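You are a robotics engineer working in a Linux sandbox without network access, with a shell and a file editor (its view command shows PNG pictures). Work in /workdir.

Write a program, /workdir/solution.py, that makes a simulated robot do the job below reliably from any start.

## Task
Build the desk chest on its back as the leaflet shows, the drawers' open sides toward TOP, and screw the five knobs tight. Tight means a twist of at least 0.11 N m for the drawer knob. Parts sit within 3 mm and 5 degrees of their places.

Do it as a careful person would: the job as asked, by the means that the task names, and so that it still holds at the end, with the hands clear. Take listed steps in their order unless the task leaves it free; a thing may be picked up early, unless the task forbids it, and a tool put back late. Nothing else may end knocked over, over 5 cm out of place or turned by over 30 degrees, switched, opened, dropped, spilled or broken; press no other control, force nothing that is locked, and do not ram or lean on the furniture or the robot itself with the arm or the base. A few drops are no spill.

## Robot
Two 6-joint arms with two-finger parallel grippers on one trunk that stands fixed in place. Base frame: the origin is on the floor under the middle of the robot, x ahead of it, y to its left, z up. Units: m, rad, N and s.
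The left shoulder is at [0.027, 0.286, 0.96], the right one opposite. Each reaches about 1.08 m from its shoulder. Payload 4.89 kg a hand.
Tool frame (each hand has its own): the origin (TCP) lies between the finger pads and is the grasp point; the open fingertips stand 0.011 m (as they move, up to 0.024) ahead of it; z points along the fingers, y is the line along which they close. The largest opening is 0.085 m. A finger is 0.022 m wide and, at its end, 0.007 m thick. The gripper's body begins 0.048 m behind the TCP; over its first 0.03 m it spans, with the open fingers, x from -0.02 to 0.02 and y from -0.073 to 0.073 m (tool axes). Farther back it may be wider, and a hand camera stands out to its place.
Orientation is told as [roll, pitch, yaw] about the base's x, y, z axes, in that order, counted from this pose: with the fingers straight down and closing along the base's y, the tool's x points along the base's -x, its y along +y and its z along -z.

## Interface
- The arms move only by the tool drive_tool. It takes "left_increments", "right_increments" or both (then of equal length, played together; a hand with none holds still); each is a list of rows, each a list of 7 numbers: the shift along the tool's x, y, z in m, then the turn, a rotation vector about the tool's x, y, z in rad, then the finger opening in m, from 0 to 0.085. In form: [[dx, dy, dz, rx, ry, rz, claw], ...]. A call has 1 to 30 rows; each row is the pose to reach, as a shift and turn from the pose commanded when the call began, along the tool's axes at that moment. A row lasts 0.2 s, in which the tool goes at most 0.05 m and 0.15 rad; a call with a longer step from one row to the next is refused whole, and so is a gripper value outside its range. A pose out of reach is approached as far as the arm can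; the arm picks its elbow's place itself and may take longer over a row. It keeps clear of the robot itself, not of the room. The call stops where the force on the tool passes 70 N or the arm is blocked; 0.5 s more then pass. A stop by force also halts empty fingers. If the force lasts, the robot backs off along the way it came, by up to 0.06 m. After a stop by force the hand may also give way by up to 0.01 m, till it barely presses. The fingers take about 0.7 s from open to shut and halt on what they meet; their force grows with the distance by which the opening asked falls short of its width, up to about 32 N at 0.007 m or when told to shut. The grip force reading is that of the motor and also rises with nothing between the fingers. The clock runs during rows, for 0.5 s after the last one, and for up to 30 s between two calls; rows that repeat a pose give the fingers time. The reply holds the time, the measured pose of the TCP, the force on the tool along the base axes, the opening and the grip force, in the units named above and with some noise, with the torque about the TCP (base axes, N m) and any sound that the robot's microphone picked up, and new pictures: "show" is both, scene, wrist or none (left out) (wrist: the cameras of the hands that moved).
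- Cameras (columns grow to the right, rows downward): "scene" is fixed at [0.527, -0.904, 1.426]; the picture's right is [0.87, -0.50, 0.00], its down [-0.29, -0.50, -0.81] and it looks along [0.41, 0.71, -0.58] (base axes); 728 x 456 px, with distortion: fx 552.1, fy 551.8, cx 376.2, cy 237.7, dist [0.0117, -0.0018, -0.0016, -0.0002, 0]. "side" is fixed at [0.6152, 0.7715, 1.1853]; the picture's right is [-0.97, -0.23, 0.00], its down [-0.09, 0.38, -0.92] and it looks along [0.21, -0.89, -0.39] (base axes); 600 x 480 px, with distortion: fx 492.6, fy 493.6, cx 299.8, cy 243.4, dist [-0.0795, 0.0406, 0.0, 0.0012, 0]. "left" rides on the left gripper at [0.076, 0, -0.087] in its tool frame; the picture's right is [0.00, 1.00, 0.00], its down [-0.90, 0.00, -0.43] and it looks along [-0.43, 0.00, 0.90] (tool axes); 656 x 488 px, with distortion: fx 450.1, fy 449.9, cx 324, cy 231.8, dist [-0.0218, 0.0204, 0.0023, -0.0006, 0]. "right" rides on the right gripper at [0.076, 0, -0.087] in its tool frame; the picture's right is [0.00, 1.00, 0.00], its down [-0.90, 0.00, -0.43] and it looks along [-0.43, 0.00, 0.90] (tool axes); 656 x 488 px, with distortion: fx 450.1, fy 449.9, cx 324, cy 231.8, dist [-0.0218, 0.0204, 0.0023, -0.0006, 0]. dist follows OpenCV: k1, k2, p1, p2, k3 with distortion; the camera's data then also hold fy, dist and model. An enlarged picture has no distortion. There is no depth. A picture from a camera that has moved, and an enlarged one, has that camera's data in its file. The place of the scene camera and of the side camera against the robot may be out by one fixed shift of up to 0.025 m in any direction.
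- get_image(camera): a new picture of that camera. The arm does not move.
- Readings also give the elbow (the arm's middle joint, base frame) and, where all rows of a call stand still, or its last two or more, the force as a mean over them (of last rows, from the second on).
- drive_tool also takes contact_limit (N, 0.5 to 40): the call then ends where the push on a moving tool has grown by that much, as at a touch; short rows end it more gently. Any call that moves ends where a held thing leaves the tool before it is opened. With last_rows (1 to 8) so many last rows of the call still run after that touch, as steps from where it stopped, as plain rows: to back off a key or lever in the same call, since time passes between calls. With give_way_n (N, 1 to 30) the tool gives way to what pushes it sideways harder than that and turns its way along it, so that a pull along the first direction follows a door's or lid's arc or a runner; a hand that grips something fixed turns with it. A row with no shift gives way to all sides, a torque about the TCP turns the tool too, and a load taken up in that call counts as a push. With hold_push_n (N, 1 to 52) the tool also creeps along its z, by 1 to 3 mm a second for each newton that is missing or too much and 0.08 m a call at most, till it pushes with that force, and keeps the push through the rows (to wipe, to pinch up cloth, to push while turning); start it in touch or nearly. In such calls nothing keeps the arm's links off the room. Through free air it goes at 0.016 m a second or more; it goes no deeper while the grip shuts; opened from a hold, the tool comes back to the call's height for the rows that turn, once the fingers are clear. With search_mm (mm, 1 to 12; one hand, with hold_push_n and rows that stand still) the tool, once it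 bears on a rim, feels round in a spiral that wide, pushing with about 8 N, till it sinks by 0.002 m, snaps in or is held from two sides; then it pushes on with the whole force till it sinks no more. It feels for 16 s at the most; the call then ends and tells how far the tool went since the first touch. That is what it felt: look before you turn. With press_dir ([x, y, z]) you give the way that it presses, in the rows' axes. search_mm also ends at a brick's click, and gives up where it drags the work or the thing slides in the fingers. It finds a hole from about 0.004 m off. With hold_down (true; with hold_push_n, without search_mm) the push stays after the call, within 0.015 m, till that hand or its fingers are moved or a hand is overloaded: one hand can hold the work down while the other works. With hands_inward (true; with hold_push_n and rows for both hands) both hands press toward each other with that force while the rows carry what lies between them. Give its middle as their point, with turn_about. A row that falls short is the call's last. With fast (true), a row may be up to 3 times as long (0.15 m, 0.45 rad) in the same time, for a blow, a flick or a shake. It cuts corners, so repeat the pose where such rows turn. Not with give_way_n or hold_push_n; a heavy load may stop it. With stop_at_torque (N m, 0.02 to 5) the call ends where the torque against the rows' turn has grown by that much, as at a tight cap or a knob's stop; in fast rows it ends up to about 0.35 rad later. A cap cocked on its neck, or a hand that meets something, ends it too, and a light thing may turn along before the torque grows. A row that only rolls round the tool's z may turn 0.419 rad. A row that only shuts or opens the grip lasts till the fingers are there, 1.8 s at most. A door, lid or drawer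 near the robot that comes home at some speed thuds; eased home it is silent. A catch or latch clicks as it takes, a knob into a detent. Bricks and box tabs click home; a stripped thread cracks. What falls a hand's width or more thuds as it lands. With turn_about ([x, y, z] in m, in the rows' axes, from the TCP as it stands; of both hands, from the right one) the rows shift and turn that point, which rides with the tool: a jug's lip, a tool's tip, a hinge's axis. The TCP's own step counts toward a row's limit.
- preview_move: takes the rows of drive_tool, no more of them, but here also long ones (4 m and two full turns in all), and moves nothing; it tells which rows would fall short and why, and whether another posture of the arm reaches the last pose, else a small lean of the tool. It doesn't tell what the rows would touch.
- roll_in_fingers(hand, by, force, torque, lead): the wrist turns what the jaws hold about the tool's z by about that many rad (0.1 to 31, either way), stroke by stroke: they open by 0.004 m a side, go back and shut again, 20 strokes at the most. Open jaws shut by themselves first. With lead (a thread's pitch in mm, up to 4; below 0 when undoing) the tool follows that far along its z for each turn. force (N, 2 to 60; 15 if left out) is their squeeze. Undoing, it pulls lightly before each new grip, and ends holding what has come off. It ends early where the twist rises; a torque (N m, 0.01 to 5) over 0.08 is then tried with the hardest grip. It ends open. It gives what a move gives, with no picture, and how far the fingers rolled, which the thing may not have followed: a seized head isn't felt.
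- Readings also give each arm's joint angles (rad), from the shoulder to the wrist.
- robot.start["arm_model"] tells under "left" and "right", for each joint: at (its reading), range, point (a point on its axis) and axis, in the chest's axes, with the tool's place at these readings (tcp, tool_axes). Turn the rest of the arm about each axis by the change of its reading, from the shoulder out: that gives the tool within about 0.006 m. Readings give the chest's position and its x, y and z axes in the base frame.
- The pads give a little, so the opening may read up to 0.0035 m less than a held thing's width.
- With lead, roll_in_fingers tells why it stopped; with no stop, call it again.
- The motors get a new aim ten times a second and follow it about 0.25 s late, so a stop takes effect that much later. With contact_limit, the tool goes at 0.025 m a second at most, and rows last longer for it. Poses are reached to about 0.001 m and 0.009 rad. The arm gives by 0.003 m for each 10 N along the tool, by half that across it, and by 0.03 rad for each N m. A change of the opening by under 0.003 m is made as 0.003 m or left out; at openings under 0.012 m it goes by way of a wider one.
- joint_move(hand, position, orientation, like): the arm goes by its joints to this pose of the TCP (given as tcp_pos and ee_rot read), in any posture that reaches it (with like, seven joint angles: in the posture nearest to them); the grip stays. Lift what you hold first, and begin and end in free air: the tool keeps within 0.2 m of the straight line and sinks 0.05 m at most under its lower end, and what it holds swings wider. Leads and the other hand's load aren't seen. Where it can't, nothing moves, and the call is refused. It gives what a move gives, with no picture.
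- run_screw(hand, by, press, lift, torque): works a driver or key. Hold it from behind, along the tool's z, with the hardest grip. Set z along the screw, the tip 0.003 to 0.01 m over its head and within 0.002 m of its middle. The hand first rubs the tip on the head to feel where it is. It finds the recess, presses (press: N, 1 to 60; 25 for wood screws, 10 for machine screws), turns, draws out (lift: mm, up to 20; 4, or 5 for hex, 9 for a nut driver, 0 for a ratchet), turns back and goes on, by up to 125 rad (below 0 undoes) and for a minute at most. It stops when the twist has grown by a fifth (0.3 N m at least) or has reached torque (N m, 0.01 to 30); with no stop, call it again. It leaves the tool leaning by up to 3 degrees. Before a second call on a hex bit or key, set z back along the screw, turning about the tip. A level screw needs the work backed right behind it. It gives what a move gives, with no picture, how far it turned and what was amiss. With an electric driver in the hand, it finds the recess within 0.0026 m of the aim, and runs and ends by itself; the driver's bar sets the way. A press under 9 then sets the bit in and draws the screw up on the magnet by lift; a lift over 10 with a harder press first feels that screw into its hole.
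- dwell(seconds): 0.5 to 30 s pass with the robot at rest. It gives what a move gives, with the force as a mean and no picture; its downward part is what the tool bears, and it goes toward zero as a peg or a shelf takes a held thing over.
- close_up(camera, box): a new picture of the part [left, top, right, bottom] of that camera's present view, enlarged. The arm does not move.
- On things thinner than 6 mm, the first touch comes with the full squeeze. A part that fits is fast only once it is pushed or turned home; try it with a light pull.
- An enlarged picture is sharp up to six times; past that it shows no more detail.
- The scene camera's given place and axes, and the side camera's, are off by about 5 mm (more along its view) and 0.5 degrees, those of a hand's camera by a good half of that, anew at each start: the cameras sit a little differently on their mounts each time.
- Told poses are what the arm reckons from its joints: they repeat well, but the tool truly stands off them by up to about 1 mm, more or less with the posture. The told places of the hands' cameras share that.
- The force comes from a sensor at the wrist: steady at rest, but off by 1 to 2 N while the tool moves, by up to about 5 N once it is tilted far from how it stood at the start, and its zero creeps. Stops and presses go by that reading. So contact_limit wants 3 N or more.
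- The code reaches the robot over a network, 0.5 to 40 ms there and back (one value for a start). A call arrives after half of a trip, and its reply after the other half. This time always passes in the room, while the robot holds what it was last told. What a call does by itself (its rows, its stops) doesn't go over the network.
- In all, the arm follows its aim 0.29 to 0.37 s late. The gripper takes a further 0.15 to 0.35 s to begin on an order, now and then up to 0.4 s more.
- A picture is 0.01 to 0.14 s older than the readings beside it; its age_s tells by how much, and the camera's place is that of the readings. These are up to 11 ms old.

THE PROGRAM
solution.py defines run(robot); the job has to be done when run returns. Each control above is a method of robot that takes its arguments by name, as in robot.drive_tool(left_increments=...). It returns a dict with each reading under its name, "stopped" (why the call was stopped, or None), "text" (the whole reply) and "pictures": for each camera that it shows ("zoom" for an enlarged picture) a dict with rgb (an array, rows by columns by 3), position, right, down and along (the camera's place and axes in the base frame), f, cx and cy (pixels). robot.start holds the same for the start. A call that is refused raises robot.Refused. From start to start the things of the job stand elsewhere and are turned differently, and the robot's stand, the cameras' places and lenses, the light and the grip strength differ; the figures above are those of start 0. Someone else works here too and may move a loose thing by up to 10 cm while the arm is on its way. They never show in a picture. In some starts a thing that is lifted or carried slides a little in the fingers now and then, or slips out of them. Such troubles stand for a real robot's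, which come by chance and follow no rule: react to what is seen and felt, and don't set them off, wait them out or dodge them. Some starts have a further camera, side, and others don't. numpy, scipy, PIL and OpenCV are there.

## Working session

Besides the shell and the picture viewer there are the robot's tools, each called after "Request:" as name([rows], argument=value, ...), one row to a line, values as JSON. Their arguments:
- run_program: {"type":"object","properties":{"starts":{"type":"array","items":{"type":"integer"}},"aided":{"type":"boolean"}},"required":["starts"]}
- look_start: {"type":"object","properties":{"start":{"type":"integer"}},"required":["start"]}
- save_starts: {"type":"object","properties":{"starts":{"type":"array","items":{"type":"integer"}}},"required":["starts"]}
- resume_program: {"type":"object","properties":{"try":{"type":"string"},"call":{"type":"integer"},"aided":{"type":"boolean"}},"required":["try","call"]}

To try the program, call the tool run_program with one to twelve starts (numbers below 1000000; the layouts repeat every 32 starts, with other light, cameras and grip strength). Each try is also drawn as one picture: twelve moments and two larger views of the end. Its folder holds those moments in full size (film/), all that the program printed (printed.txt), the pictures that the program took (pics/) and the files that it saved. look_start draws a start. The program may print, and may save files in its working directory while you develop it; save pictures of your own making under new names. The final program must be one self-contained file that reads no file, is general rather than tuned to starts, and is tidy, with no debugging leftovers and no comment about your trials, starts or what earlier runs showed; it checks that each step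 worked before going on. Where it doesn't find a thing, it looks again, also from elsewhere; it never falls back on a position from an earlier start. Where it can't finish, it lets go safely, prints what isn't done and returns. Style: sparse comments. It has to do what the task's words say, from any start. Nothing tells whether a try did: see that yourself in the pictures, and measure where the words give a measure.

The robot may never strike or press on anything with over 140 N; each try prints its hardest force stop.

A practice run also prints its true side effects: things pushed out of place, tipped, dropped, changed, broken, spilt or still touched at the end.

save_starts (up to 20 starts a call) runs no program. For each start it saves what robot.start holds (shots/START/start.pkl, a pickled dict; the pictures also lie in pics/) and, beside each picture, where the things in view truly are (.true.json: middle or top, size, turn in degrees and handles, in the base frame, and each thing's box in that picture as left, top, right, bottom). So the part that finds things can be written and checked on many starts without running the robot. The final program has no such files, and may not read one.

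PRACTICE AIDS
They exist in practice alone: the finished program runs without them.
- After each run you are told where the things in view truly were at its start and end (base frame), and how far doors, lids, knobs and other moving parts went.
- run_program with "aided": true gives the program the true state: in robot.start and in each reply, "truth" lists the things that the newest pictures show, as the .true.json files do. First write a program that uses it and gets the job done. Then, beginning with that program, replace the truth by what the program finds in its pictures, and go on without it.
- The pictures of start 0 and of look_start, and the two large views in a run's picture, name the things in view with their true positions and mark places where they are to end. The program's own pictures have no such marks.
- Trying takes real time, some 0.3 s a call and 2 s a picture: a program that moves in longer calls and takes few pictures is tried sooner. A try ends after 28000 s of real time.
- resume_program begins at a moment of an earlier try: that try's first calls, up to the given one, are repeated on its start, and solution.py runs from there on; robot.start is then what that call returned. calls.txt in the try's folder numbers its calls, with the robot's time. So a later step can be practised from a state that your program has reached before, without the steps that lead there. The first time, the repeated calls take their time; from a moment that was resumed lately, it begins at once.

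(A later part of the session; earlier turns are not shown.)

```bash
cd /workdir; cat src/a_base.py src/b_shapes.py
```

```text
"""Builds the desk chest on its back: carcass, drawers, knobs.

All work is planned in the frame of the station: origin on the bench under the middle of the back
panel's grooves, x from TOP toward the feet, z up. Each arm measures that frame for itself.
Poses are 4 x 4 matrices; most functions also take stacks of them.
"""
import itertools
import math
from collections import namedtuple
from functools import cached_property

import cv2
import numpy as np
from scipy.optimize import least_squares
from scipy.spatial.transform import Rotation

PI = math.pi
DOWN = np.diag([-1.0, 1.0, -1.0, 1.0])
OPEN = 0.085
inv = np.linalg.inv
norm = np.linalg.norm


class Trouble(Exception):
    """A step did not work."""


class Dropped(Trouble):
    """The load has left the fingers."""


# ---------------------------------------------------------------- geometry

def vectors(*parts):
    return np.stack(np.broadcast_arrays(*parts), -1).astype(float)


def table(*columns):
    """All combinations of the values, one to a row."""
    return np.stack(np.meshgrid(*columns, indexing="ij"), -1).reshape(-1, len(columns))


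def unit(v):
    return v / np.maximum(norm(v, axis=-1, keepdims=True), 1e-12)


def frame(position=(0, 0, 0), turn=(0, 0, 0)):
    position, turn = np.broadcast_arrays(position, turn)
    T = np.zeros(turn.shape[:-1] + (4, 4))
    T[..., :3, :3] = Rotation.from_rotvec(np.array(turn, float).reshape(-1, 3)).as_matrix().reshape(T[..., :3, :3].shape)
    T[..., :3, 3], T[..., 3, 3] = position, 1
    return T


def upright(position, yaw=0.0):
    return frame(position, vectors(0, 0, yaw))


def tool(position, yaw=0.0, pitch=0.0, roll=0.0):
    """A pose of the tool. Pitch tilts it about the closing line; below 0 the camera goes down."""
    return upright(position, yaw) @ frame(turn=vectors(0, pitch, 0)) @ frame(turn=vectors(roll, 0, 0)) @ DOWN


def turn_of(T):
    return Rotation.from_matrix(T[..., :3, :3].reshape(-1, 3, 3)).as_rotvec().reshape(T[..., 0, :3].shape)


def place(T):
    return T[..., :3, 3]


def shifted(T, x=0.0, y=0.0, z=0.0):
    return frame(vectors(x, y, z)) @ T


def turned(T, turn, about):
    return frame(about, turn) @ frame(-np.asarray(about)) @ T


def carry(T, points):
    points = np.asarray(points, float)
    return points @ np.swapaxes(T[..., :3, :3], -1, -2) + (T[..., None, :3, 3] if points.ndim > 1 else place(T))


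def wrap(angle):
    return (angle + PI) % (2 * PI) - PI


Box = namedtuple("Box", "pose half")


def block(x, y, z):
    low, high = np.transpose([x, y, z])
    return Box(frame((low + high) / 2), (high - low) / 2)


def corners(box):
    return carry(box.pose, table((-1, 1), (-1, 1), (-1, 1)) * box.half)


def clearance(centres, radii, boxes, far=0.06):
    """The least distance of each set of balls from the boxes; below 0 where they overlap."""
    least = np.full(centres.shape[:-2], far)
    if centres.size:
        low, high = (edge(centres.reshape(-1, 3), 0) for edge in (np.min, np.max))
        for box in boxes:
            extent = abs(box.pose[:3, :3]) @ box.half + far + np.max(radii)
            if np.all((place(box.pose) + extent > low) & (place(box.pose) - extent < high)):
                beyond = abs((centres - place(box.pose)) @ box.pose[:3, :3]) - box.half
                distance = norm(np.maximum(beyond, 0), axis=-1) + np.minimum(beyond.max(-1), 0)
                least = np.minimum(least, (distance - radii).min(-1))
    return least


def ray_hits(box, eye, rays):
    """How many lengths of each ray it takes from the eye to the box."""
    origin, rays = (eye - place(box.pose)) @ box.pose[:3, :3], rays @ box.pose[:3, :3] + 1e-12
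    one, other = (box.half - origin) / rays, (-box.half - origin) / rays
    enters, leaves = np.minimum(one, other).max(-1), np.maximum(one, other).min(-1)
    return np.where((enters < leaves) & (leaves > 0), enters, np.inf)


def level_grid(centre, reach, step):
    """Points on a level plane; the rows go along x, the columns along y."""
    x, y = (np.arange(-round(r / step), round(r / step) + 1) * step for r in np.broadcast_to(reach, 2))
    return vectors(x[:, None], y, 0) + centre


def fingertip(gap):
    """How far the fingertips stand ahead of the TCP."""
    return 0.024 - 0.013 * (gap / OPEN) ** 2


def hand_balls(gap):
    """Centres and radii of balls that fill the hand, in the tool frame; the fingers come first."""
    tip, pad = fingertip(gap), gap / 2
    knuckle = tip - 0.089 - 0.1 * gap
    pairs = [(0.0075, pad + 0.0035, tip - 0.0035, 0.0035), (0.0045, pad + 0.007, tip - 0.013, 0.007),
             (0.0045, pad + 0.007, tip - 0.025, 0.007), (0.007, pad + 0.010, tip - 0.042, 0.009),
             (0.004, pad + 0.023, tip - 0.049, 0.008), (0.012, pad / 2 + 0.0125, tip / 2 - 0.061, 0.007)]
    finger = [(sign * x, y, z, r) for x, y, z, r in pairs for sign in (-1, 1)]
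    finger += [(0, pad / 2 + 0.040, (tip - 0.049 + knuckle) / 2, 0.011), (0, 0.057, knuckle, 0.012)]
    body = [(0.008, 0, -0.060, 0.012), (-0.008, 0, -0.060, 0.012), (0, 0, -0.125, 0.044), (0, 0, -0.175, 0.046),
            (-0.045, 0, -0.098, 0.026), (0.087, 0, -0.097, 0.022)]
    balls = np.array(finger + [(x, -y, z, r) for x, y, z, r in finger] + body)
    return balls[:, :3], balls[:, 3]


# ---------------------------------------------------------------- the shapes of the things

X, Y, Z = np.eye(3)
HALF_TURNS = frame(turn=PI * np.array([0 * X, X, Y, Z]))
PANEL_TOP, RACK_TOP, RIM = 0.010, 0.018, 0.095
KNOB_WIDTH, STUD, DRAWER_HEIGHT = 0.023, 0.009, 0.085


def edge_points(a, b, one, other, spacing=0.004):
    """Points along an edge, each with the edge's direction and the normals of its two faces."""
    a, b = np.array(a, float), np.array(b, float)
    count = max(1, round(norm(b - a) / spacing))
    return [(a + (b - a) * (k + 0.5) / count, unit(b - a), one, other) for k in range(count)]


def prism_edges(outline, bottom, top, spacing=0.004):
    """The edges of an upright prism on an anticlockwise outline, without the hollow upright ones."""
    points = vectors(*np.transpose(outline), 0)
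    outward = unit(np.cross(np.roll(points, -1, 0) - points, Z))
    edges = []
    for a, b, before, out in zip(points, np.roll(points, -1, 0), np.roll(outward, 1, 0), outward):
        edges += edge_points(a + top * Z, b + top * Z, out, Z, spacing)
        edges += edge_points(a + bottom * Z, b + bottom * Z, out, -Z, spacing)
        if np.cross(before, out)[2] > 0.5:
            edges += edge_points(a + bottom * Z, a + top * Z, before, out, spacing)
    return edges


def rectangle(length, width):
    return np.array([(-1, -1), (1, -1), (1, 1), (-1, 1)]) * (length / 2, width / 2)


def notches(places, y, mouth, bottom, depth):
    """Corners of notches in a face at y, in anticlockwise order."""
    way = -np.sign(y)
    return [(x + way * dx / 2, y + way * dy) for x in sorted(places, reverse=y > 0)
            for dx, dy in ((-mouth, 0), (-bottom, depth), (bottom, depth), (mouth, 0))]


def tongue(x, thickness, root):
    """Corners of a board's end at x with its dovetail, in anticlockwise order."""
    way = np.sign(x)
    half = [(0, thickness), (0, root), (0.006, root + 0.002)]
    return ([(x + way * dx, -way * dy / 2) for dx, dy in half] + [(x + way * dx, way * dy / 2) for dx, dy in half[::-1]])


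def face_points(box, faces=(X, -X, Y, -Y, Z, -Z)):
    """Points on faces of a box, in the form of points on edges."""
    grids = [[[way] if way else np.linspace(-1, 1, 3 + 2 * int(half / 0.03) + 2)[1:-1] for way, half in zip(face, box.half)]
             for face in faces]
    return np.array([(point, face, face, face) for face, grid in zip(faces, grids)
                     for point in carry(box.pose, table(*grid) * box.half)])


def pale(red, yellow):
    return (red > 0.02) & (yellow > 1.15 * red)


def brown(red, yellow):
    return (red > 0.12) & (yellow < 1.15 * red)


def brass(red, yellow):
    return (yellow > 0.6) & (yellow > 1.7 * red)


class Shape:
    """A kind of thing, in a frame at its middle with z up as it stands in the chest."""

    def __init__(self, name, body, edges, turns=(0,), solids=None, guide=0.085, skin=None):
        self.name, self.body, self.guide = name, body, guide
        self.skin = skin or {pale: face_points(body)}
        self.edges, self.turns, self.solids = np.array(edges), HALF_TURNS[list(turns)], solids or [body]
        self.variants = HALF_TURNS[{1: [0, 1, 2, 3], 2: [0, 3], 4: [0]}[len(turns)]]
        self.height = 2 * body.half[2]
        self.core = carry(body.pose, table(*(np.linspace(-1, 1, 2 + int(half / 0.012)) * max(half - 0.004, 0.001)
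                                             for half in body.half)))

    def boxes(self, T):
        return [Box(T @ box.pose, box.half) for box in self.solids]


def prism(name, outline, length, width, height, turns, guide=0.085, tint=pale):
    body = block(length, (-width / 2, width / 2), (-height / 2, height / 2))
    return Shape(name, body, prism_edges(outline, -height / 2, height / 2), turns, None, guide, {tint: face_points(body)})


def board(name, front, back):
    outline = (notches(back, -0.006, 0.011, 0.011, 0.003) + tongue(0.1165, 0.012, 0.008)
               + notches(front, 0.006, 0.011, 0.011, 0.003) + tongue(-0.1165, 0.012, 0.008))
    return prism(name, outline, (-0.1165, 0.1165), 0.012, 0.085, (0, 2))


def drawer(name, length):
    """The front is up and the open side toward -y."""
    x, y, z, front, wall = length / 2, 0.025, DRAWER_HEIGHT / 2, DRAWER_HEIGHT / 2 - 0.010, 0.005
    edges = prism_edges(rectangle(length, 2 * y), -z, z)
    ring = vectors(*rectangle(length, 2 * y).T, front)
    for a, b, out in zip(ring, np.roll(ring, -1, 0), (-Y, X, Y, -X)):
        edges += edge_points(a, b, out, out)
    mouth = [(wall - x, -y, front), (wall - x, -y, wall - z), (x - wall, -y, wall - z), (x - wall, -y, front)]
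    for a, b in zip(mouth, mouth[1:]):
        edges += edge_points(a, b, -Y, -Y)
    solids = [block((-x, x), (-y, y), (front, z)), block((-x, x), (y - wall, y), (-z, z)),
              block((-x, x), (-y, y), (-z, wall - z)), block((-x, wall - x), (-y, y), (-z, z)),
              block((x - wall, x), (-y, y), (-z, z)), block((-0.003, 0.003), (-0.003, 0.003), (z, z + STUD))]
    skin = {brown: face_points(solids[0]), pale: face_points(block((-x, x), (-y, y), (-z, front)), (X, -X, Y, -Y, -Z))}
    return Shape(name, block((-x, x), (-y, y), (-z, z)), edges, solids=solids, skin=skin)


def knob():
    profile = np.array([(3, -11.5), (8.5, -11.5), (8.5, -8), (6, -3), (11.5, -0.5), (11.5, 7.7), (7.9, 11.8), (0, 11.8)]) / 1000
    normals = unit(np.diff(profile, axis=0)[:, ::-1] * (1, -1))
    edges = []
    for k, angle in itertools.product((0, 1, 2, 4, 5, 6), np.arange(0, 2 * PI, PI / 12)):
        spin = np.array([(math.cos(angle), math.sin(angle), 0), Z])
        edges.append((profile[k] @ spin, np.cross(Z, spin[0]), normals[max(k - 1, 0)] @ spin, normals[k] @ spin))
    solids = [block((-0.0105, 0.0105), (-0.0105, 0.0105), (-0.0005, 0.010)), block((-0.006, 0.006), (-0.006, 0.006), (-0.0115, 0))]
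    return Shape("knob", block(*[(-0.0115, 0.0115)] * 3), edges, solids=solids, guide=STUD,
                 skin={brass: np.array([(point, Z, Z, -Z) for point in table(*[(-0.006, 0, 0.006)] * 2, (-0.007, 0.004))])})


SLOTS = (-0.069, -0.006, 0.057)
SIDE = prism("side", [(-0.0825, -0.007), *tongue(0.0765, 0.014, 0.007), *notches(SLOTS, 0.007, 0.009, 0.011, 0.0065),
                      (-0.0825, 0.007)], (-0.0825, 0.0765), 0.014, 0.090, (0,), guide=0.005)
FLOOR, TOP, SHELF = board("floor", [0], []), board("top", [], [-0.0405, 0.0405]), board("shelf", [-0.0405, 0.0405], [0])
DIVIDER = prism("divider", rectangle(0.056, 0.010), (-0.028, 0.028), 0.010, 0.085, (0, 1, 2, 3))
FOOT = prism("foot", [*rectangle(0.0194, 0.0274), (-0.0097, 0.004), (-0.0035, 0.005), (-0.0035, -0.005), (-0.0097, -0.004)],
             (-0.010, 0.010), 0.028, 0.085, (0, 1), tint=brown)
SMALL, WIDE, KNOB = drawer("small drawer", 0.070), drawer("wide drawer", 0.110), knob()
LEAFLET = prism("leaflet", rectangle(0.42, 0.002), (-0.21, 0.21), 0.002, 0.297, (0,))
BOARDS, DRAWERS = (FLOOR, TOP, SHELF), (SMALL, WIDE)

BENCH = block((-0.25, 0.45), (-0.65, 0.6), (-0.05, 0))
FIXTURES = [BENCH, block((-0.0907, 0.0963), (-0.14, 0.14), (0, PANEL_TOP)), block((-0.111, 0.117), (-0.048, 0.048), (0, PANEL_TOP)),
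            block((-0.043, 0.033), (-0.16, 0.16), (0, PANEL_TOP)), block((-0.203, 0.14), (0.187, 0.453), (0, RACK_TOP))]
```

```bash
cd /workdir; cat src/c_vision.py src/dev.py; cat b.sh tl.py
```

```text
# ---------------------------------------------------------------- pictures

BINS = 8


def redness(rgb):
    return (rgb[..., 0] - rgb[..., 1]) / (rgb[..., 0] + rgb[..., 1] + 10)


def yellowness(rgb):
    return (rgb[..., 1] - rgb[..., 2]) / (rgb[..., 1] + rgb[..., 2] + 10)


def sample(image, pixels):
    flat = pixels.reshape(-1, 2).astype(np.float32)
    rows = np.resize(flat, (len(flat) // 512 + 1, 512, 2))
    values = cv2.remap(image, rows[..., 0], rows[..., 1], cv2.INTER_LINEAR, borderMode=cv2.BORDER_REPLICATE)
    return values.reshape(-1, *image.shape[2:])[:len(flat)].reshape(pixels.shape[:-1] + image.shape[2:])


class View:
    """A hand camera's picture, without distortion, and the camera's pose in the station frame."""

    def __init__(self, picture, arm):
        self.focal = np.array([picture["f"], picture.get("fy", picture["f"])])
        self.middle = np.array([picture["cx"], picture["cy"]])
        self.size = np.array(picture["rgb"].shape[1::-1])
        lens = np.c_[np.r_[np.diag(self.focal), [[0, 0]]], [*self.middle, 1]]
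        maps = cv2.initUndistortRectifyMap(lens, np.array(picture.get("dist", [0.0] * 5)), None, lens, self.size, cv2.CV_32F)
        self.rgb = cv2.remap(picture["rgb"].astype(np.float32), *maps, cv2.INTER_CUBIC, borderMode=cv2.BORDER_REPLICATE).clip(0)
        self.told = frame(picture["position"])
        axes = np.stack([picture["right"], picture["down"], picture["along"]], 1)
        self.told[:3, :3] = Rotation.from_matrix(axes).as_matrix()
        self.pose = inv(arm.station) @ self.told @ arm.mount
        self.eye = place(self.pose)
        centres, radii = hand_balls(arm.gap)
        self.fingers = np.zeros(self.size[::-1], np.uint8)
        for centre, radius in zip(carry(arm.pose, centres[:-4]), radii):
            depth = (centre - self.eye) @ self.pose[:3, 2]
            if depth > 0.02:
                cv2.circle(self.fingers, self.project(centre).astype(int).tolist(), int((radius + 0.003) / depth * self.focal[0]), 1, -1)

    def project(self, points, pose=None):
        pose = self.pose if pose is None else pose
        local = (np.asarray(points, float) - place(pose)) @ pose[:3, :3]
        return local[..., :2] / np.maximum(local[..., 2:], 1e-3) * self.focal + self.middle

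    def rays(self, pixels):
        return vectors(*np.moveaxis((pixels - self.middle) / self.focal, -1, 0), 1) @ self.pose[:3, :3].T

    def shows(self, points, border=3):
        pixels = self.project(points)
        return np.all((pixels >= border) & (pixels < self.size - border), -1) & (sample(self.fingers, pixels) == 0)

    def colours(self, points):
        return sample(self.rgb, self.project(points))

    @cached_property
    def tones(self):
        """Brightness and two colour differences, on a logarithmic scale."""
        return np.log(self.rgb + 20) @ np.float32([[1 / 3, 1, 0.5], [1 / 3, -1, 0.5], [1 / 3, 0, -1]])

    @cached_property
    def contrast(self):
        """The strength of an edge at each pixel, from 0 to 255, for each direction that it may run in."""
        x, y = np.meshgrid(*[np.arange(-5, 6)] * 2)
        layers = []
        for angle in np.arange(BINS) * PI / BINS:
            along, across = x * math.cos(angle) + y * math.sin(angle), y * math.cos(angle) - x * math.sin(angle)
            kernel = across * np.exp(-across ** 2 / 1.8 - along ** 2 / 10)
            layers.append(norm(cv2.filter2D(self.tones, -1, kernel * 2 / abs(kernel).sum()), axis=-1))
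        layers = np.array(layers)
        layers *= np.clip(4 * layers / (layers.max(0) + 1e-6) - 2.4, 0, 1)
        return (255 * layers / (layers + 0.08)).astype(np.uint8)

    @cached_property
    def ridges(self):
        """The same, on the middle lines of the edges alone."""
        layers = []
        for k, layer in enumerate(self.contrast):
            across = [(1, 0), (1, -1), (0, 1), (1, 1)][round(k * 4 / BINS) % 4]
            beside = [np.roll(layer, np.multiply(across, way), (0, 1)) for way in (-1, 1)]
            layers.append(layer * (layer >= np.maximum(*beside)))
        return np.array(layers)

    @cached_property
    def segments(self):
        """The ends of the straight edges in the picture."""
        found = [cv2.createLineSegmentDetector().detect(np.clip(128 + 110 * (layer - np.median(layer)), 0, 255).astype(np.uint8))[0]
                 for layer in np.moveaxis(self.tones, -1, 0)[:2]]
        ends = np.concatenate([lines.reshape(-1, 2, 2) for lines in found if lines is not None] + [np.zeros((0, 2, 2))])
        return ends[norm(ends[:, 1] - ends[:, 0], axis=1) > 12]


def direction_bin(along):
    return np.rint(np.arctan2(along[..., 1], along[..., 0]) * (BINS / PI)).astype(int) % BINS


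class Sight:
    """A view together with what is known to stand in it, which hides other things and accounts for edges."""

    def __init__(self, view, known):
        self.view = view
        width, height = view.size
        self.depth = np.full((height // 2, width // 2), np.inf)
        rays = view.rays(vectors(np.arange(width // 2), np.arange(height // 2)[:, None]) * 2 + 0.5)
        for box in FIXTURES[1:] + [box for shape, T in known for box in shape.boxes(T)]:
            pixels = np.clip(view.project(corners(box)) / 2, 0, view.size // 2).astype(int)
            window = tuple(slice(low, high + 1) for low, high in zip(pixels.min(0)[::-1], pixels.max(0)[::-1]))
            self.depth[window] = np.minimum(self.depth[window], ray_hits(box, view.eye, rays[window]))
        self.depth[view.fingers[::2, ::2] > 0] = -1
        self.depth[:2], self.depth[-2:], self.depth[:, :2], self.depth[:, -2:] = -1, -1, -1, -1
        self.taken = np.zeros(view.contrast.shape, np.uint8)
        for shape, T in known:
            pixels, along, seen = self.trace(shape.edges, T)
            for pixel, way in zip(pixels[seen], along[seen]):
                for k in direction_bin(way) + np.array([-1, 0, 1]):
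                    cv2.line(self.taken[k % BINS], *np.rint([pixel - 2 * way, pixel + 2 * way]).astype(int).tolist(), 1, 3)

    def lookup(self, image, pixels, *layer):
        column, row = np.moveaxis(np.clip(np.rint(pixels), 0, np.array(image.shape[:-3:-1]) - 1).astype(int), -1, 0)
        return image[(*layer, row, column)]

    def in_front(self, pixels, depths):
        return (depths < self.lookup(self.depth, pixels / 2 - 0.25) + 0.004) & (depths > 0.02)

    def trace(self, edges, T):
        """Pixels of the edges' points, the way that a millimetre of edge runs there, and which points show."""
        view = self.view
        relative = inv(view.pose) @ T
        local, ways = carry(relative, edges[:, 0]), edges[:, 1] @ np.swapaxes(relative[..., :3, :3], -1, -2)
        depths = np.maximum(local[..., 2:], 1e-3)
        flat = local[..., :2] / depths
        pixels = flat * view.focal + view.middle
        along = (ways[..., :2] - flat * ways[..., 2:]) / depths * (view.focal / 1000)
        eye = np.einsum("...j,...jk->...k", view.eye - place(T), T[..., :3, :3])
        facing = np.maximum(*(eye @ edges[:, k].T - np.sum(edges[:, 0] * edges[:, k], -1) for k in (2, 3)))
        return pixels, along, (facing > 0.04 * depths[..., 0]) & self.in_front(pixels, depths[..., 0])

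    def spread(self, slack):
        """How well an edge that nothing known accounts for lies near each pixel, from 0 to 255."""
        fresh = (self.view.ridges >> self.taken).reshape(-1, self.view.size[0])
        wide = [cv2.dilate(fresh, cv2.getStructuringElement(cv2.MORPH_ELLIPSE, (2 * r + 1,) * 2)) for r in (slack - 1, slack)]
        return (wide[0] // 2 + wide[1] // 2).reshape(self.taken.shape)

    @cached_property
    def loose(self):
        return self.spread(3)

    @cached_property
    def tight(self):
        return self.spread(2)


class Scene:
    """Finds shapes in several views."""

    def __init__(self, views, known):
        self.sights = [Sight(view, known) for view in views]
        self.solids = FIXTURES[:-1] + [box for shape, T in known for box in shape.boxes(T)]

    def tally(self, edges, poses, maps="tight"):
        """For each pose, how much of the edges lies on edges in the pictures, and how much of them shows."""
        total, count = np.zeros((2,) + poses.shape[:-2])
        for sight in self.sights:
            pixels, along, seen = sight.trace(edges, poses)
            weights = seen * np.minimum(norm(along, axis=-1), 1) / len(edges) / len(self.sights)
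            total += np.sum(sight.lookup(getattr(sight, maps), pixels, direction_bin(along)) * weights, -1) / 255
            count += weights.sum(-1)
        return total, count

    def match(self, edges, poses, maps="tight"):
        total, count = self.tally(edges, poses, maps)
        return total / (count + 0.04)

    def tinted(self, shape, T):
        """The share of the shape's surface that has the right colour, for the worst of its colours."""
        shares = []
        for tint, points in shape.skin.items():
            rgb = np.concatenate([sample(sight.view.rgb, pixels[seen]) for sight in self.sights
                                  for pixels, _, seen in [sight.trace(points, T)]])
            right = tint(*-np.diff(np.log(rgb + 5)).T)[rgb[:, 0] < 245]
            shares.append((right.sum() + 2) / (len(right) + 2))
        return min(shares)

    def score(self, shape, T):
        return self.match(shape.edges, T) * min(1, 0.4 + 0.75 * self.tinted(shape, T))

    def best(self, edges, poses, count, maps="loose"):
        scores = np.concatenate([self.match(edges, part, maps) for part in np.array_split(poses, len(poses) // 2000 + 1)])
        return poses[np.argsort(-scores)[:count]]

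    def refine(self, shape, T, freedom=(0.004,) * 3 + (0.05,) * 3, axes=np.eye(4), slacks=(5, 4, 3, 2, 1.5, 1.5)):
        """Draws the pose onto the nearest edges. The freedom is that of shifts and turns in axes fixed to the shape."""
        moved = np.zeros(6)
        for slack in slacks:
            offsets, rows, pivot = np.arange(-slack - 1, slack + 1.1, 0.5), [], T @ axes
            for sight in self.sights:
                view = sight.view
                pixels, along, seen = sight.trace(shape.edges, T)
                if not seen.any():
                    continue
                points, pixels, along = carry(T, shape.edges[seen, 0]), pixels[seen], along[seen]
                across = unit(along[:, ::-1] * (1, -1))
                spots = pixels[:, None] + offsets[:, None] * across[:, None]
                spots[..., 1] += direction_bin(along)[:, None] * view.size[1]
                profile = sample(view.contrast.reshape(-1, view.size[0]), spots) / 255
                left, here, right = profile[:, :-4], profile[:, 2:-2], profile[:, 4:]
                merit = here * (here >= profile[:, 1:-3]) * (here > profile[:, 3:-1]) * np.exp(-0.5 * (offsets[2:-2] / slack) ** 2)
                at = np.arange(len(points)), merit.argmax(1)
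                miss = offsets[2:-2][at[1]] + np.clip((right - left)[at] / (4 * here - 2 * left - 2 * right + 1e-6)[at], -0.5, 0.5)
                pull = vectors(*(across * view.focal).T, -np.sum(across * (pixels - view.middle), 1))
                pull = pull @ view.pose[:3, :3].T / ((points - view.eye) @ view.pose[:3, 2])[:, None] @ pivot[:3, :3]
                rows.append(np.c_[pull, np.cross(carry(inv(pivot), points), pull), miss, merit[at] ** 2])
            if not rows:
                break
            slopes, misses, merits = np.split(np.concatenate(rows), [6, 7], 1)
            stiffness, step = 4 / np.square(np.maximum(freedom, 1e-6)), np.zeros((6, 1))
            for width in (2, 0.7, 0.4, 0.3):
                weighted = slopes * merits / (1 + ((misses - slopes @ step) / (width * slack)) ** 2) ** 2
                step = np.linalg.solve(weighted.T @ slopes + np.diag(stiffness), weighted.T @ misses - (stiffness * moved)[:, None])
            moved += step[:, 0]
            T = pivot @ frame(*step.reshape(2, 3)) @ inv(axes)
        return T

    def lines(self, centre, reach, count):
        """Straight edges in space, near the centre, on which the views agree."""
        sides = []
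        for sight in self.sights:
            ends = sight.view.segments
            middles, bins = ends.mean(1), direction_bin(ends[:, 1] - ends[:, 0])
            rays = unit(sight.view.rays(ends))
            near = norm(np.cross(centre - sight.view.eye, unit(rays.sum(1))), axis=1) < reach + 0.05
            keep = near & (sight.lookup(sight.taken, middles, bins) == 0) & (sight.lookup(sight.depth, middles / 2) > 0)
            sides.append((sight.view.eye, rays[keep], unit(np.cross(rays[keep, 0], rays[keep, 1]))))
        found = [np.zeros((0, 2, 3))]
        for (eye, rays, planes), (other_eye, other_rays, other_planes) in itertools.permutations(sides, 2):
            lengths = (other_planes @ (other_eye - eye)) / (rays @ other_planes.T + 1e-9)
            ends = np.swapaxes(eye + lengths[..., None] * rays[:, :, None], 1, 2)
            inside = (norm(ends.mean(2) - centre, axis=-1) < reach) & (ends[..., 2].min(-1) > -0.004)
            mine, theirs = np.nonzero(inside & (abs(planes @ other_planes.T) < 0.97) & (ends[..., 2].max(-1) < 0.22))
            ends = ends[mine, theirs]
            aim, span = unit(ends.mean(1) - other_eye), other_rays[theirs]
            found.append(ends[np.sum((aim - span[:, 0]) * (aim - span[:, 1]), 1) < 0])
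        ends = np.concatenate(found)
        points = ends[:, :1] + np.linspace(0.1, 0.9, 6)[:, None] * (ends[:, 1:] - ends[:, :1])
        free = clearance(points[:, ::5, None], 0, self.solids + FIXTURES[-1:], 0.005).max(1) > 0.004
        ends, points, support = ends[free], points[free], np.zeros(free.sum())
        for sight in self.sights:
            pixels = sight.view.project(points)
            seen = sight.in_front(pixels, (points - sight.view.eye) @ sight.view.pose[:3, 2])
            values = sight.lookup(sight.tight, pixels, direction_bin(pixels[:, -1] - pixels[:, 0])[:, None]) / 255
            support += np.mean((np.minimum(values, 0.6) - 0.2) * seen, 1)
        lengths = norm(ends[:, 1] - ends[:, 0], axis=1)
        worth, lines = (support - 0.7) * np.sqrt(lengths) * (lengths < 0.26), []
        while len(lines) < count and len(worth) and worth.max() > 0:
            lines.append(ends[worth.argmax()])
            worth[np.minimum(*(norm(ends - line, axis=-1).max(1) for line in (lines[-1], lines[-1][::-1]))) < 0.008] = 0
        return lines

    def fits(self, shape, poses):
        """Whether the shape would be clear of what is known."""
        return clearance(carry(poses, shape.core), 0, self.solids, 0.001) > -0.002

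    def box_poses(self, shape, lines):
        """Poses of the shape's body with a corner at the end of a line and an edge along it."""
        poses, spin = [np.zeros((0, 4, 4))], frame(turn=np.arange(0, 2 * PI, 0.06)[:, None] * X)
        for a, b in lines + [line[::-1] for line in lines]:
            along = unit(b - a)
            side = unit(np.cross(along, Z if abs(along[2]) < 0.9 else X))
            corner = np.r_[np.c_[along, side, np.cross(along, side), a], [[0, 0, 0, 1]]]
            for order in itertools.permutations(range(3)):
                half = shape.body.half[list(order)]
                if 0.5 * half[0] < norm(b - a) < 2 * half[0] + 0.008:
                    inner = frame(half)
                    inner[:3, :3] = np.eye(3)[list(order)] * np.linalg.det(np.eye(3)[list(order)])
                    poses.append(corner @ spin @ inner)
        return np.concatenate(poses)

    def box_candidates(self, shape, lines):
        half = shape.body.half
        outline = np.array(prism_edges(rectangle(*2 * half[:2]), -half[2], half[2], half.max() / 3))
        poses = self.box_poses(shape, lines)
        poses = self.best(outline, poses[place(poses)[:, 2] - abs(poses[:, 2, :3]) @ half > -0.005], 1500)
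        poses = poses[self.fits(shape, poses @ inv(shape.body.pose))][:500]
        return (poses[:, None] @ shape.variants @ inv(shape.body.pose)).reshape(-1, 4, 4)

    def knob_candidates(self, centre, reach):
        """Knobs in all attitudes, round the places that look like brass in all views."""
        steps = np.arange(-reach, reach, 0.005)
        spots = table(centre[0] + steps, centre[1] + steps, np.arange(0.0115, 0.125, 0.005))
        votes, seen = np.zeros((2, len(spots)))
        for sight in self.sights:
            view = sight.view
            shiny = brass(*np.moveaxis(-np.diff(np.log(view.rgb + 5)), -1, 0)) | (view.rgb[..., 1] > 250)
            pixels = view.project(spots)
            shown = sight.in_front(pixels, (spots - view.eye) @ view.pose[:3, 2])
            shiny = np.float32(shiny)
            blob = cv2.GaussianBlur(shiny, (0, 0), 5) - 0.7 * cv2.blur(shiny, (70, 70))
            votes, seen = votes + sight.lookup(blob, pixels) * shown, seen + shown
        votes = votes / (seen + 0.7) * (seen >= 2) * (clearance(spots[:, None], 0.007, self.solids, 0.001) > 0)
        tilts = [(tilt, yaw) for tilt in np.linspace(0, PI, 13) for yaw in np.linspace(0, 2 * PI, 1 + round(24 * math.sin(tilt)), False)]
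        attitudes = np.array([upright(0 * X, yaw) @ frame(turn=tilt * Y) for tilt, yaw in tilts])
        poses = [np.zeros((0, 4, 4))]
        while len(poses) < 9 and votes.max() > 0.2:
            spot = spots[votes.argmax()]
            votes[norm(spots - spot, axis=1) < 0.018] = 0
            near = self.best(KNOB.edges[::2], (frame(spot + table(*[(-0.003, 0, 0.003)] * 3))[:, None] @ attitudes).reshape(-1, 4, 4), 200)
            poses += [np.array(distinct(KNOB, near, 6))]
        return np.concatenate(poses)

    def variant(self, shape, T):
        """The best fit among the ways that the shape can lie in the box that it fills at T."""
        poses = [self.refine(shape, T @ shape.body.pose @ turn @ inv(shape.body.pose), slacks=(3, 2, 1.5, 1.5))
                 for turn in shape.variants]
        total, count = self.tally(shape.edges, np.array(poses))
        return poses[np.argmax(total * [min(1, 0.4 + 0.75 * self.tinted(shape, T)) for T in poses] - 0.35 * count)]

    def search(self, shape, centre, reach, count=10):
        """Likely poses of the shape near the centre, each with its score, the best first."""
        if shape is KNOB:
            poses = [self.refine(KNOB, T, (0.004,) * 3 + (0.2, 0.2, 0), slacks=(4, 3, 2, 1.5)) for T in self.knob_candidates(centre, reach)]
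        else:
            poses = self.box_candidates(shape, self.lines(centre, reach, 5 * count))
            poses = distinct(shape, self.best(shape.edges[::3], poses, len(poses)), count)
            poses = [self.variant(shape, self.refine(shape, T)) for T in poses]
        return sorted([(self.score(shape, T), T) for T in poses if self.fits(shape, T)], key=lambda pair: -pair[0])


def distinct(shape, poses, count):
    """The first few of the poses that are not nearly the same as one before them."""
    chosen = []
    while len(poses) and len(chosen) < count:
        chosen.append(poses[0])
        relative, half = inv(poses[0]) @ poses, shape.body.half
        swing = 0.012 * norm(relative[:, :3, 2] - Z, axis=1) if shape is KNOB else abs(abs(relative[:, :3, :3]) @ half - half).max(1)
        poses = poses[norm(place(relative), axis=1) + swing > 0.008]
    return chosen


def find_leaflet(views):
    """Finds the foot of the leaflet, then its sides."""
    scene, edges = Scene(views, []), LEAFLET.edges
    stance = frame(turn=0.52 * Y) @ upright(LEAFLET.body.half * Z, PI / 2)
    foot = edges[(edges[:, 0, 2] < -0.148) & (abs(edges[:, 0, 0]) < 0.12) & (edges[:, 0, 1] > 0)][::3]
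    x, yaw = table(np.arange(0.11, 0.27, 0.0015), np.arange(-0.3, 0.3, 0.01)).T
    T, = scene.best(foot, upright(vectors(x, 0.08, 0), yaw) @ stance, 1)
    T, = scene.best(edges[(edges[:, 1, 2] == 1)][::3], T @ frame(np.arange(-0.2, 0.2, 0.001)[:, None] * X), 1)
    return scene.refine(LEAFLET, T)


# ---- development only
import pickle, os
np.set_printoptions(suppress=True, linewidth=200, precision=4)
_LOG = open('log.txt', 'w')
def L(*a):
    print(*a, file=_LOG); _LOG.flush()
_n = [0]
_View_init = View.__init__
TAG = ['v']
TRUTH = [None]
class Spy:
    def __init__(s, robot): s._r = robot; s.start = robot.start; s.Refused = robot.Refused; s.n = 0
    def __getattr__(s, k):
        f = getattr(s._r, k)
        def g(**kw):
            r = f(**kw); s.n += 1; CALLS[0] = s.n
            if r.get('truth') and r.get('pictures'):
                T = r['truth']; TRUTH[0] = T if isinstance(T, list) else T['things']
            return r
        return g
CALLS = [0]
def _init(self, picture, arm):
    _View_init(self, picture, arm)
    if getattr(arm, 'robot', None) is not None:
        _n[0] += 1
        name = '%03d_%s_%s' % (_n[0], TAG[0], arm.name[0]); self.name = name
        d = {k: v for k, v in picture.items() if k != 'rgb'}
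        cv2.imwrite(name + '.png', picture['rgb'][:, :, ::-1])
        pickle.dump(dict(picture=d, station=arm.station, mount=arm.mount, truth=TRUTH[0], tool=arm.pose, gap=arm.gap), open(name + '.pkl', 'wb'))
View.__init__ = _init
_drive = Arm.drive
def _drv(self, poses, claw=None, **o):
    try:
        return _drive(self, poses, claw, **o)
    finally:
        e = np.r_[self.pose[:3, 3] - poses[-1][:3, 3], turn_of(self.pose @ inv(poses[-1]))] * 1000
        extra = [l for l in self.reply['text'].split('\n') if not l.startswith(('left_', 'right_', 'chest', 'time', 'left joints', 'right joints'))]
        L(' ', CALLS[0], self.name[0], 't%.0f' % self.reply['time'], len(poses), np.round(self.pose[:3, 3], 4), np.round(tool_angles(self.pose), 2), 'e', np.round(e, 1), 'F', np.round(self.force, 1), 'M', np.round(self.moment, 2), 'g', self.gap, 'm%.3f' % self.posture(self.pose)[0], self.reply['stopped'] or '', ' | '.join(extra)[:200] if 'force on the tool changed' not in self.reply['text'] else '')
Arm.drive = _drv
#!/bin/bash
# b.sh [experiment] : builds solution.py with debug hooks
cd /workdir; cat src/?_*.py src/dev.py ${1:+src/$1.py} > solution.py; python3 -m pyflakes solution.py 2>/dev/null | grep -v "redefinition\|imported but" ; python3 -c "import ast;ast.parse(open('solution.py').read())"
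import sys, glob, pickle, types, os, time, re
src=''.join(open('/workdir/src/'+f).read() for f in sorted(os.listdir('/workdir/src')) if f[1]=='_' and f.endswith('.py'))
open('/workdir/tmp/_all.py','w').write(src); exec(compile(src,'/workdir/tmp/_all.py','exec'))
np.set_printoptions(suppress=True, linewidth=200, precision=4)
def loadv(f,station=None,mount=None):
    d=pickle.load(open(f[:-4]+'.pkl','rb')); p=dict(d['picture']); p['rgb']=cv2.imread(f[:-4]+'.png')[:,:,::-1].copy()
    a=types.SimpleNamespace(station=d['station'] if station is None else station,mount=d['mount'] if mount is None else mount,gap=d.get('gap',0.085),pose=d.get('tool',np.eye(4)))
    v=View(p,a); v.d=d; v.name=f; T=d['truth']; v.truth=T if isinstance(T,list) or T is None else T['things']; return v
class FakeRobot:
    def __init__(s,n=0): s.start=pickle.load(open(f'/workdir/shots/{n}/start.pkl','rb'))
def draw(sight,shape,T,k=3,pad=15,dots=True):
    v=sight.view; px,_,ok=sight.trace(shape.edges,T); lo=np.maximum(px.min(0)-pad,0).astype(int); hi=np.minimum(px.max(0)+pad,v.size).astype(int)
    if (hi-lo).min()<4: return np.zeros((10,10,3),np.uint8)
    im=cv2.resize((255*(v.rgb[lo[1]:hi[1],lo[0]:hi[0],::-1].clip(0,255)/255)**0.8).astype(np.uint8),None,fx=k,fy=k,interpolation=cv2.INTER_CUBIC)
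    if dots:
        for p in px[ok]: cv2.circle(im,tuple((((p-lo+0.5)*k-0.5)*16).astype(int).tolist()),20,(255,255,0),-1,cv2.LINE_AA,4)
    return im
def sheet(ims,cols,size,out='tmp/a.png',labels=None):
    cells=[]
    for i,im in enumerate(ims):
        s=min(size[0]/im.shape[1],size[1]/im.shape[0]); r=cv2.resize(im,None,fx=s,fy=s,interpolation=cv2.INTER_AREA); c=np.zeros((size[1],size[0],3),np.uint8); c[:r.shape[0],:r.shape[1]]=r[:size[1],:size[0]]
        if labels: cv2.putText(c,labels[i],(2,12),0,0.42,(255,255,255),3); cv2.putText(c,labels[i],(2,12),0,0.42,(0,0,200),1)
        cells.append(c)
    while len(cells)%cols: cells.append(cells[0]*0)
    cv2.imwrite(out,np.vstack([np.hstack(cells[i:i+cols]) for i in range(0,len(cells),cols)]))
```

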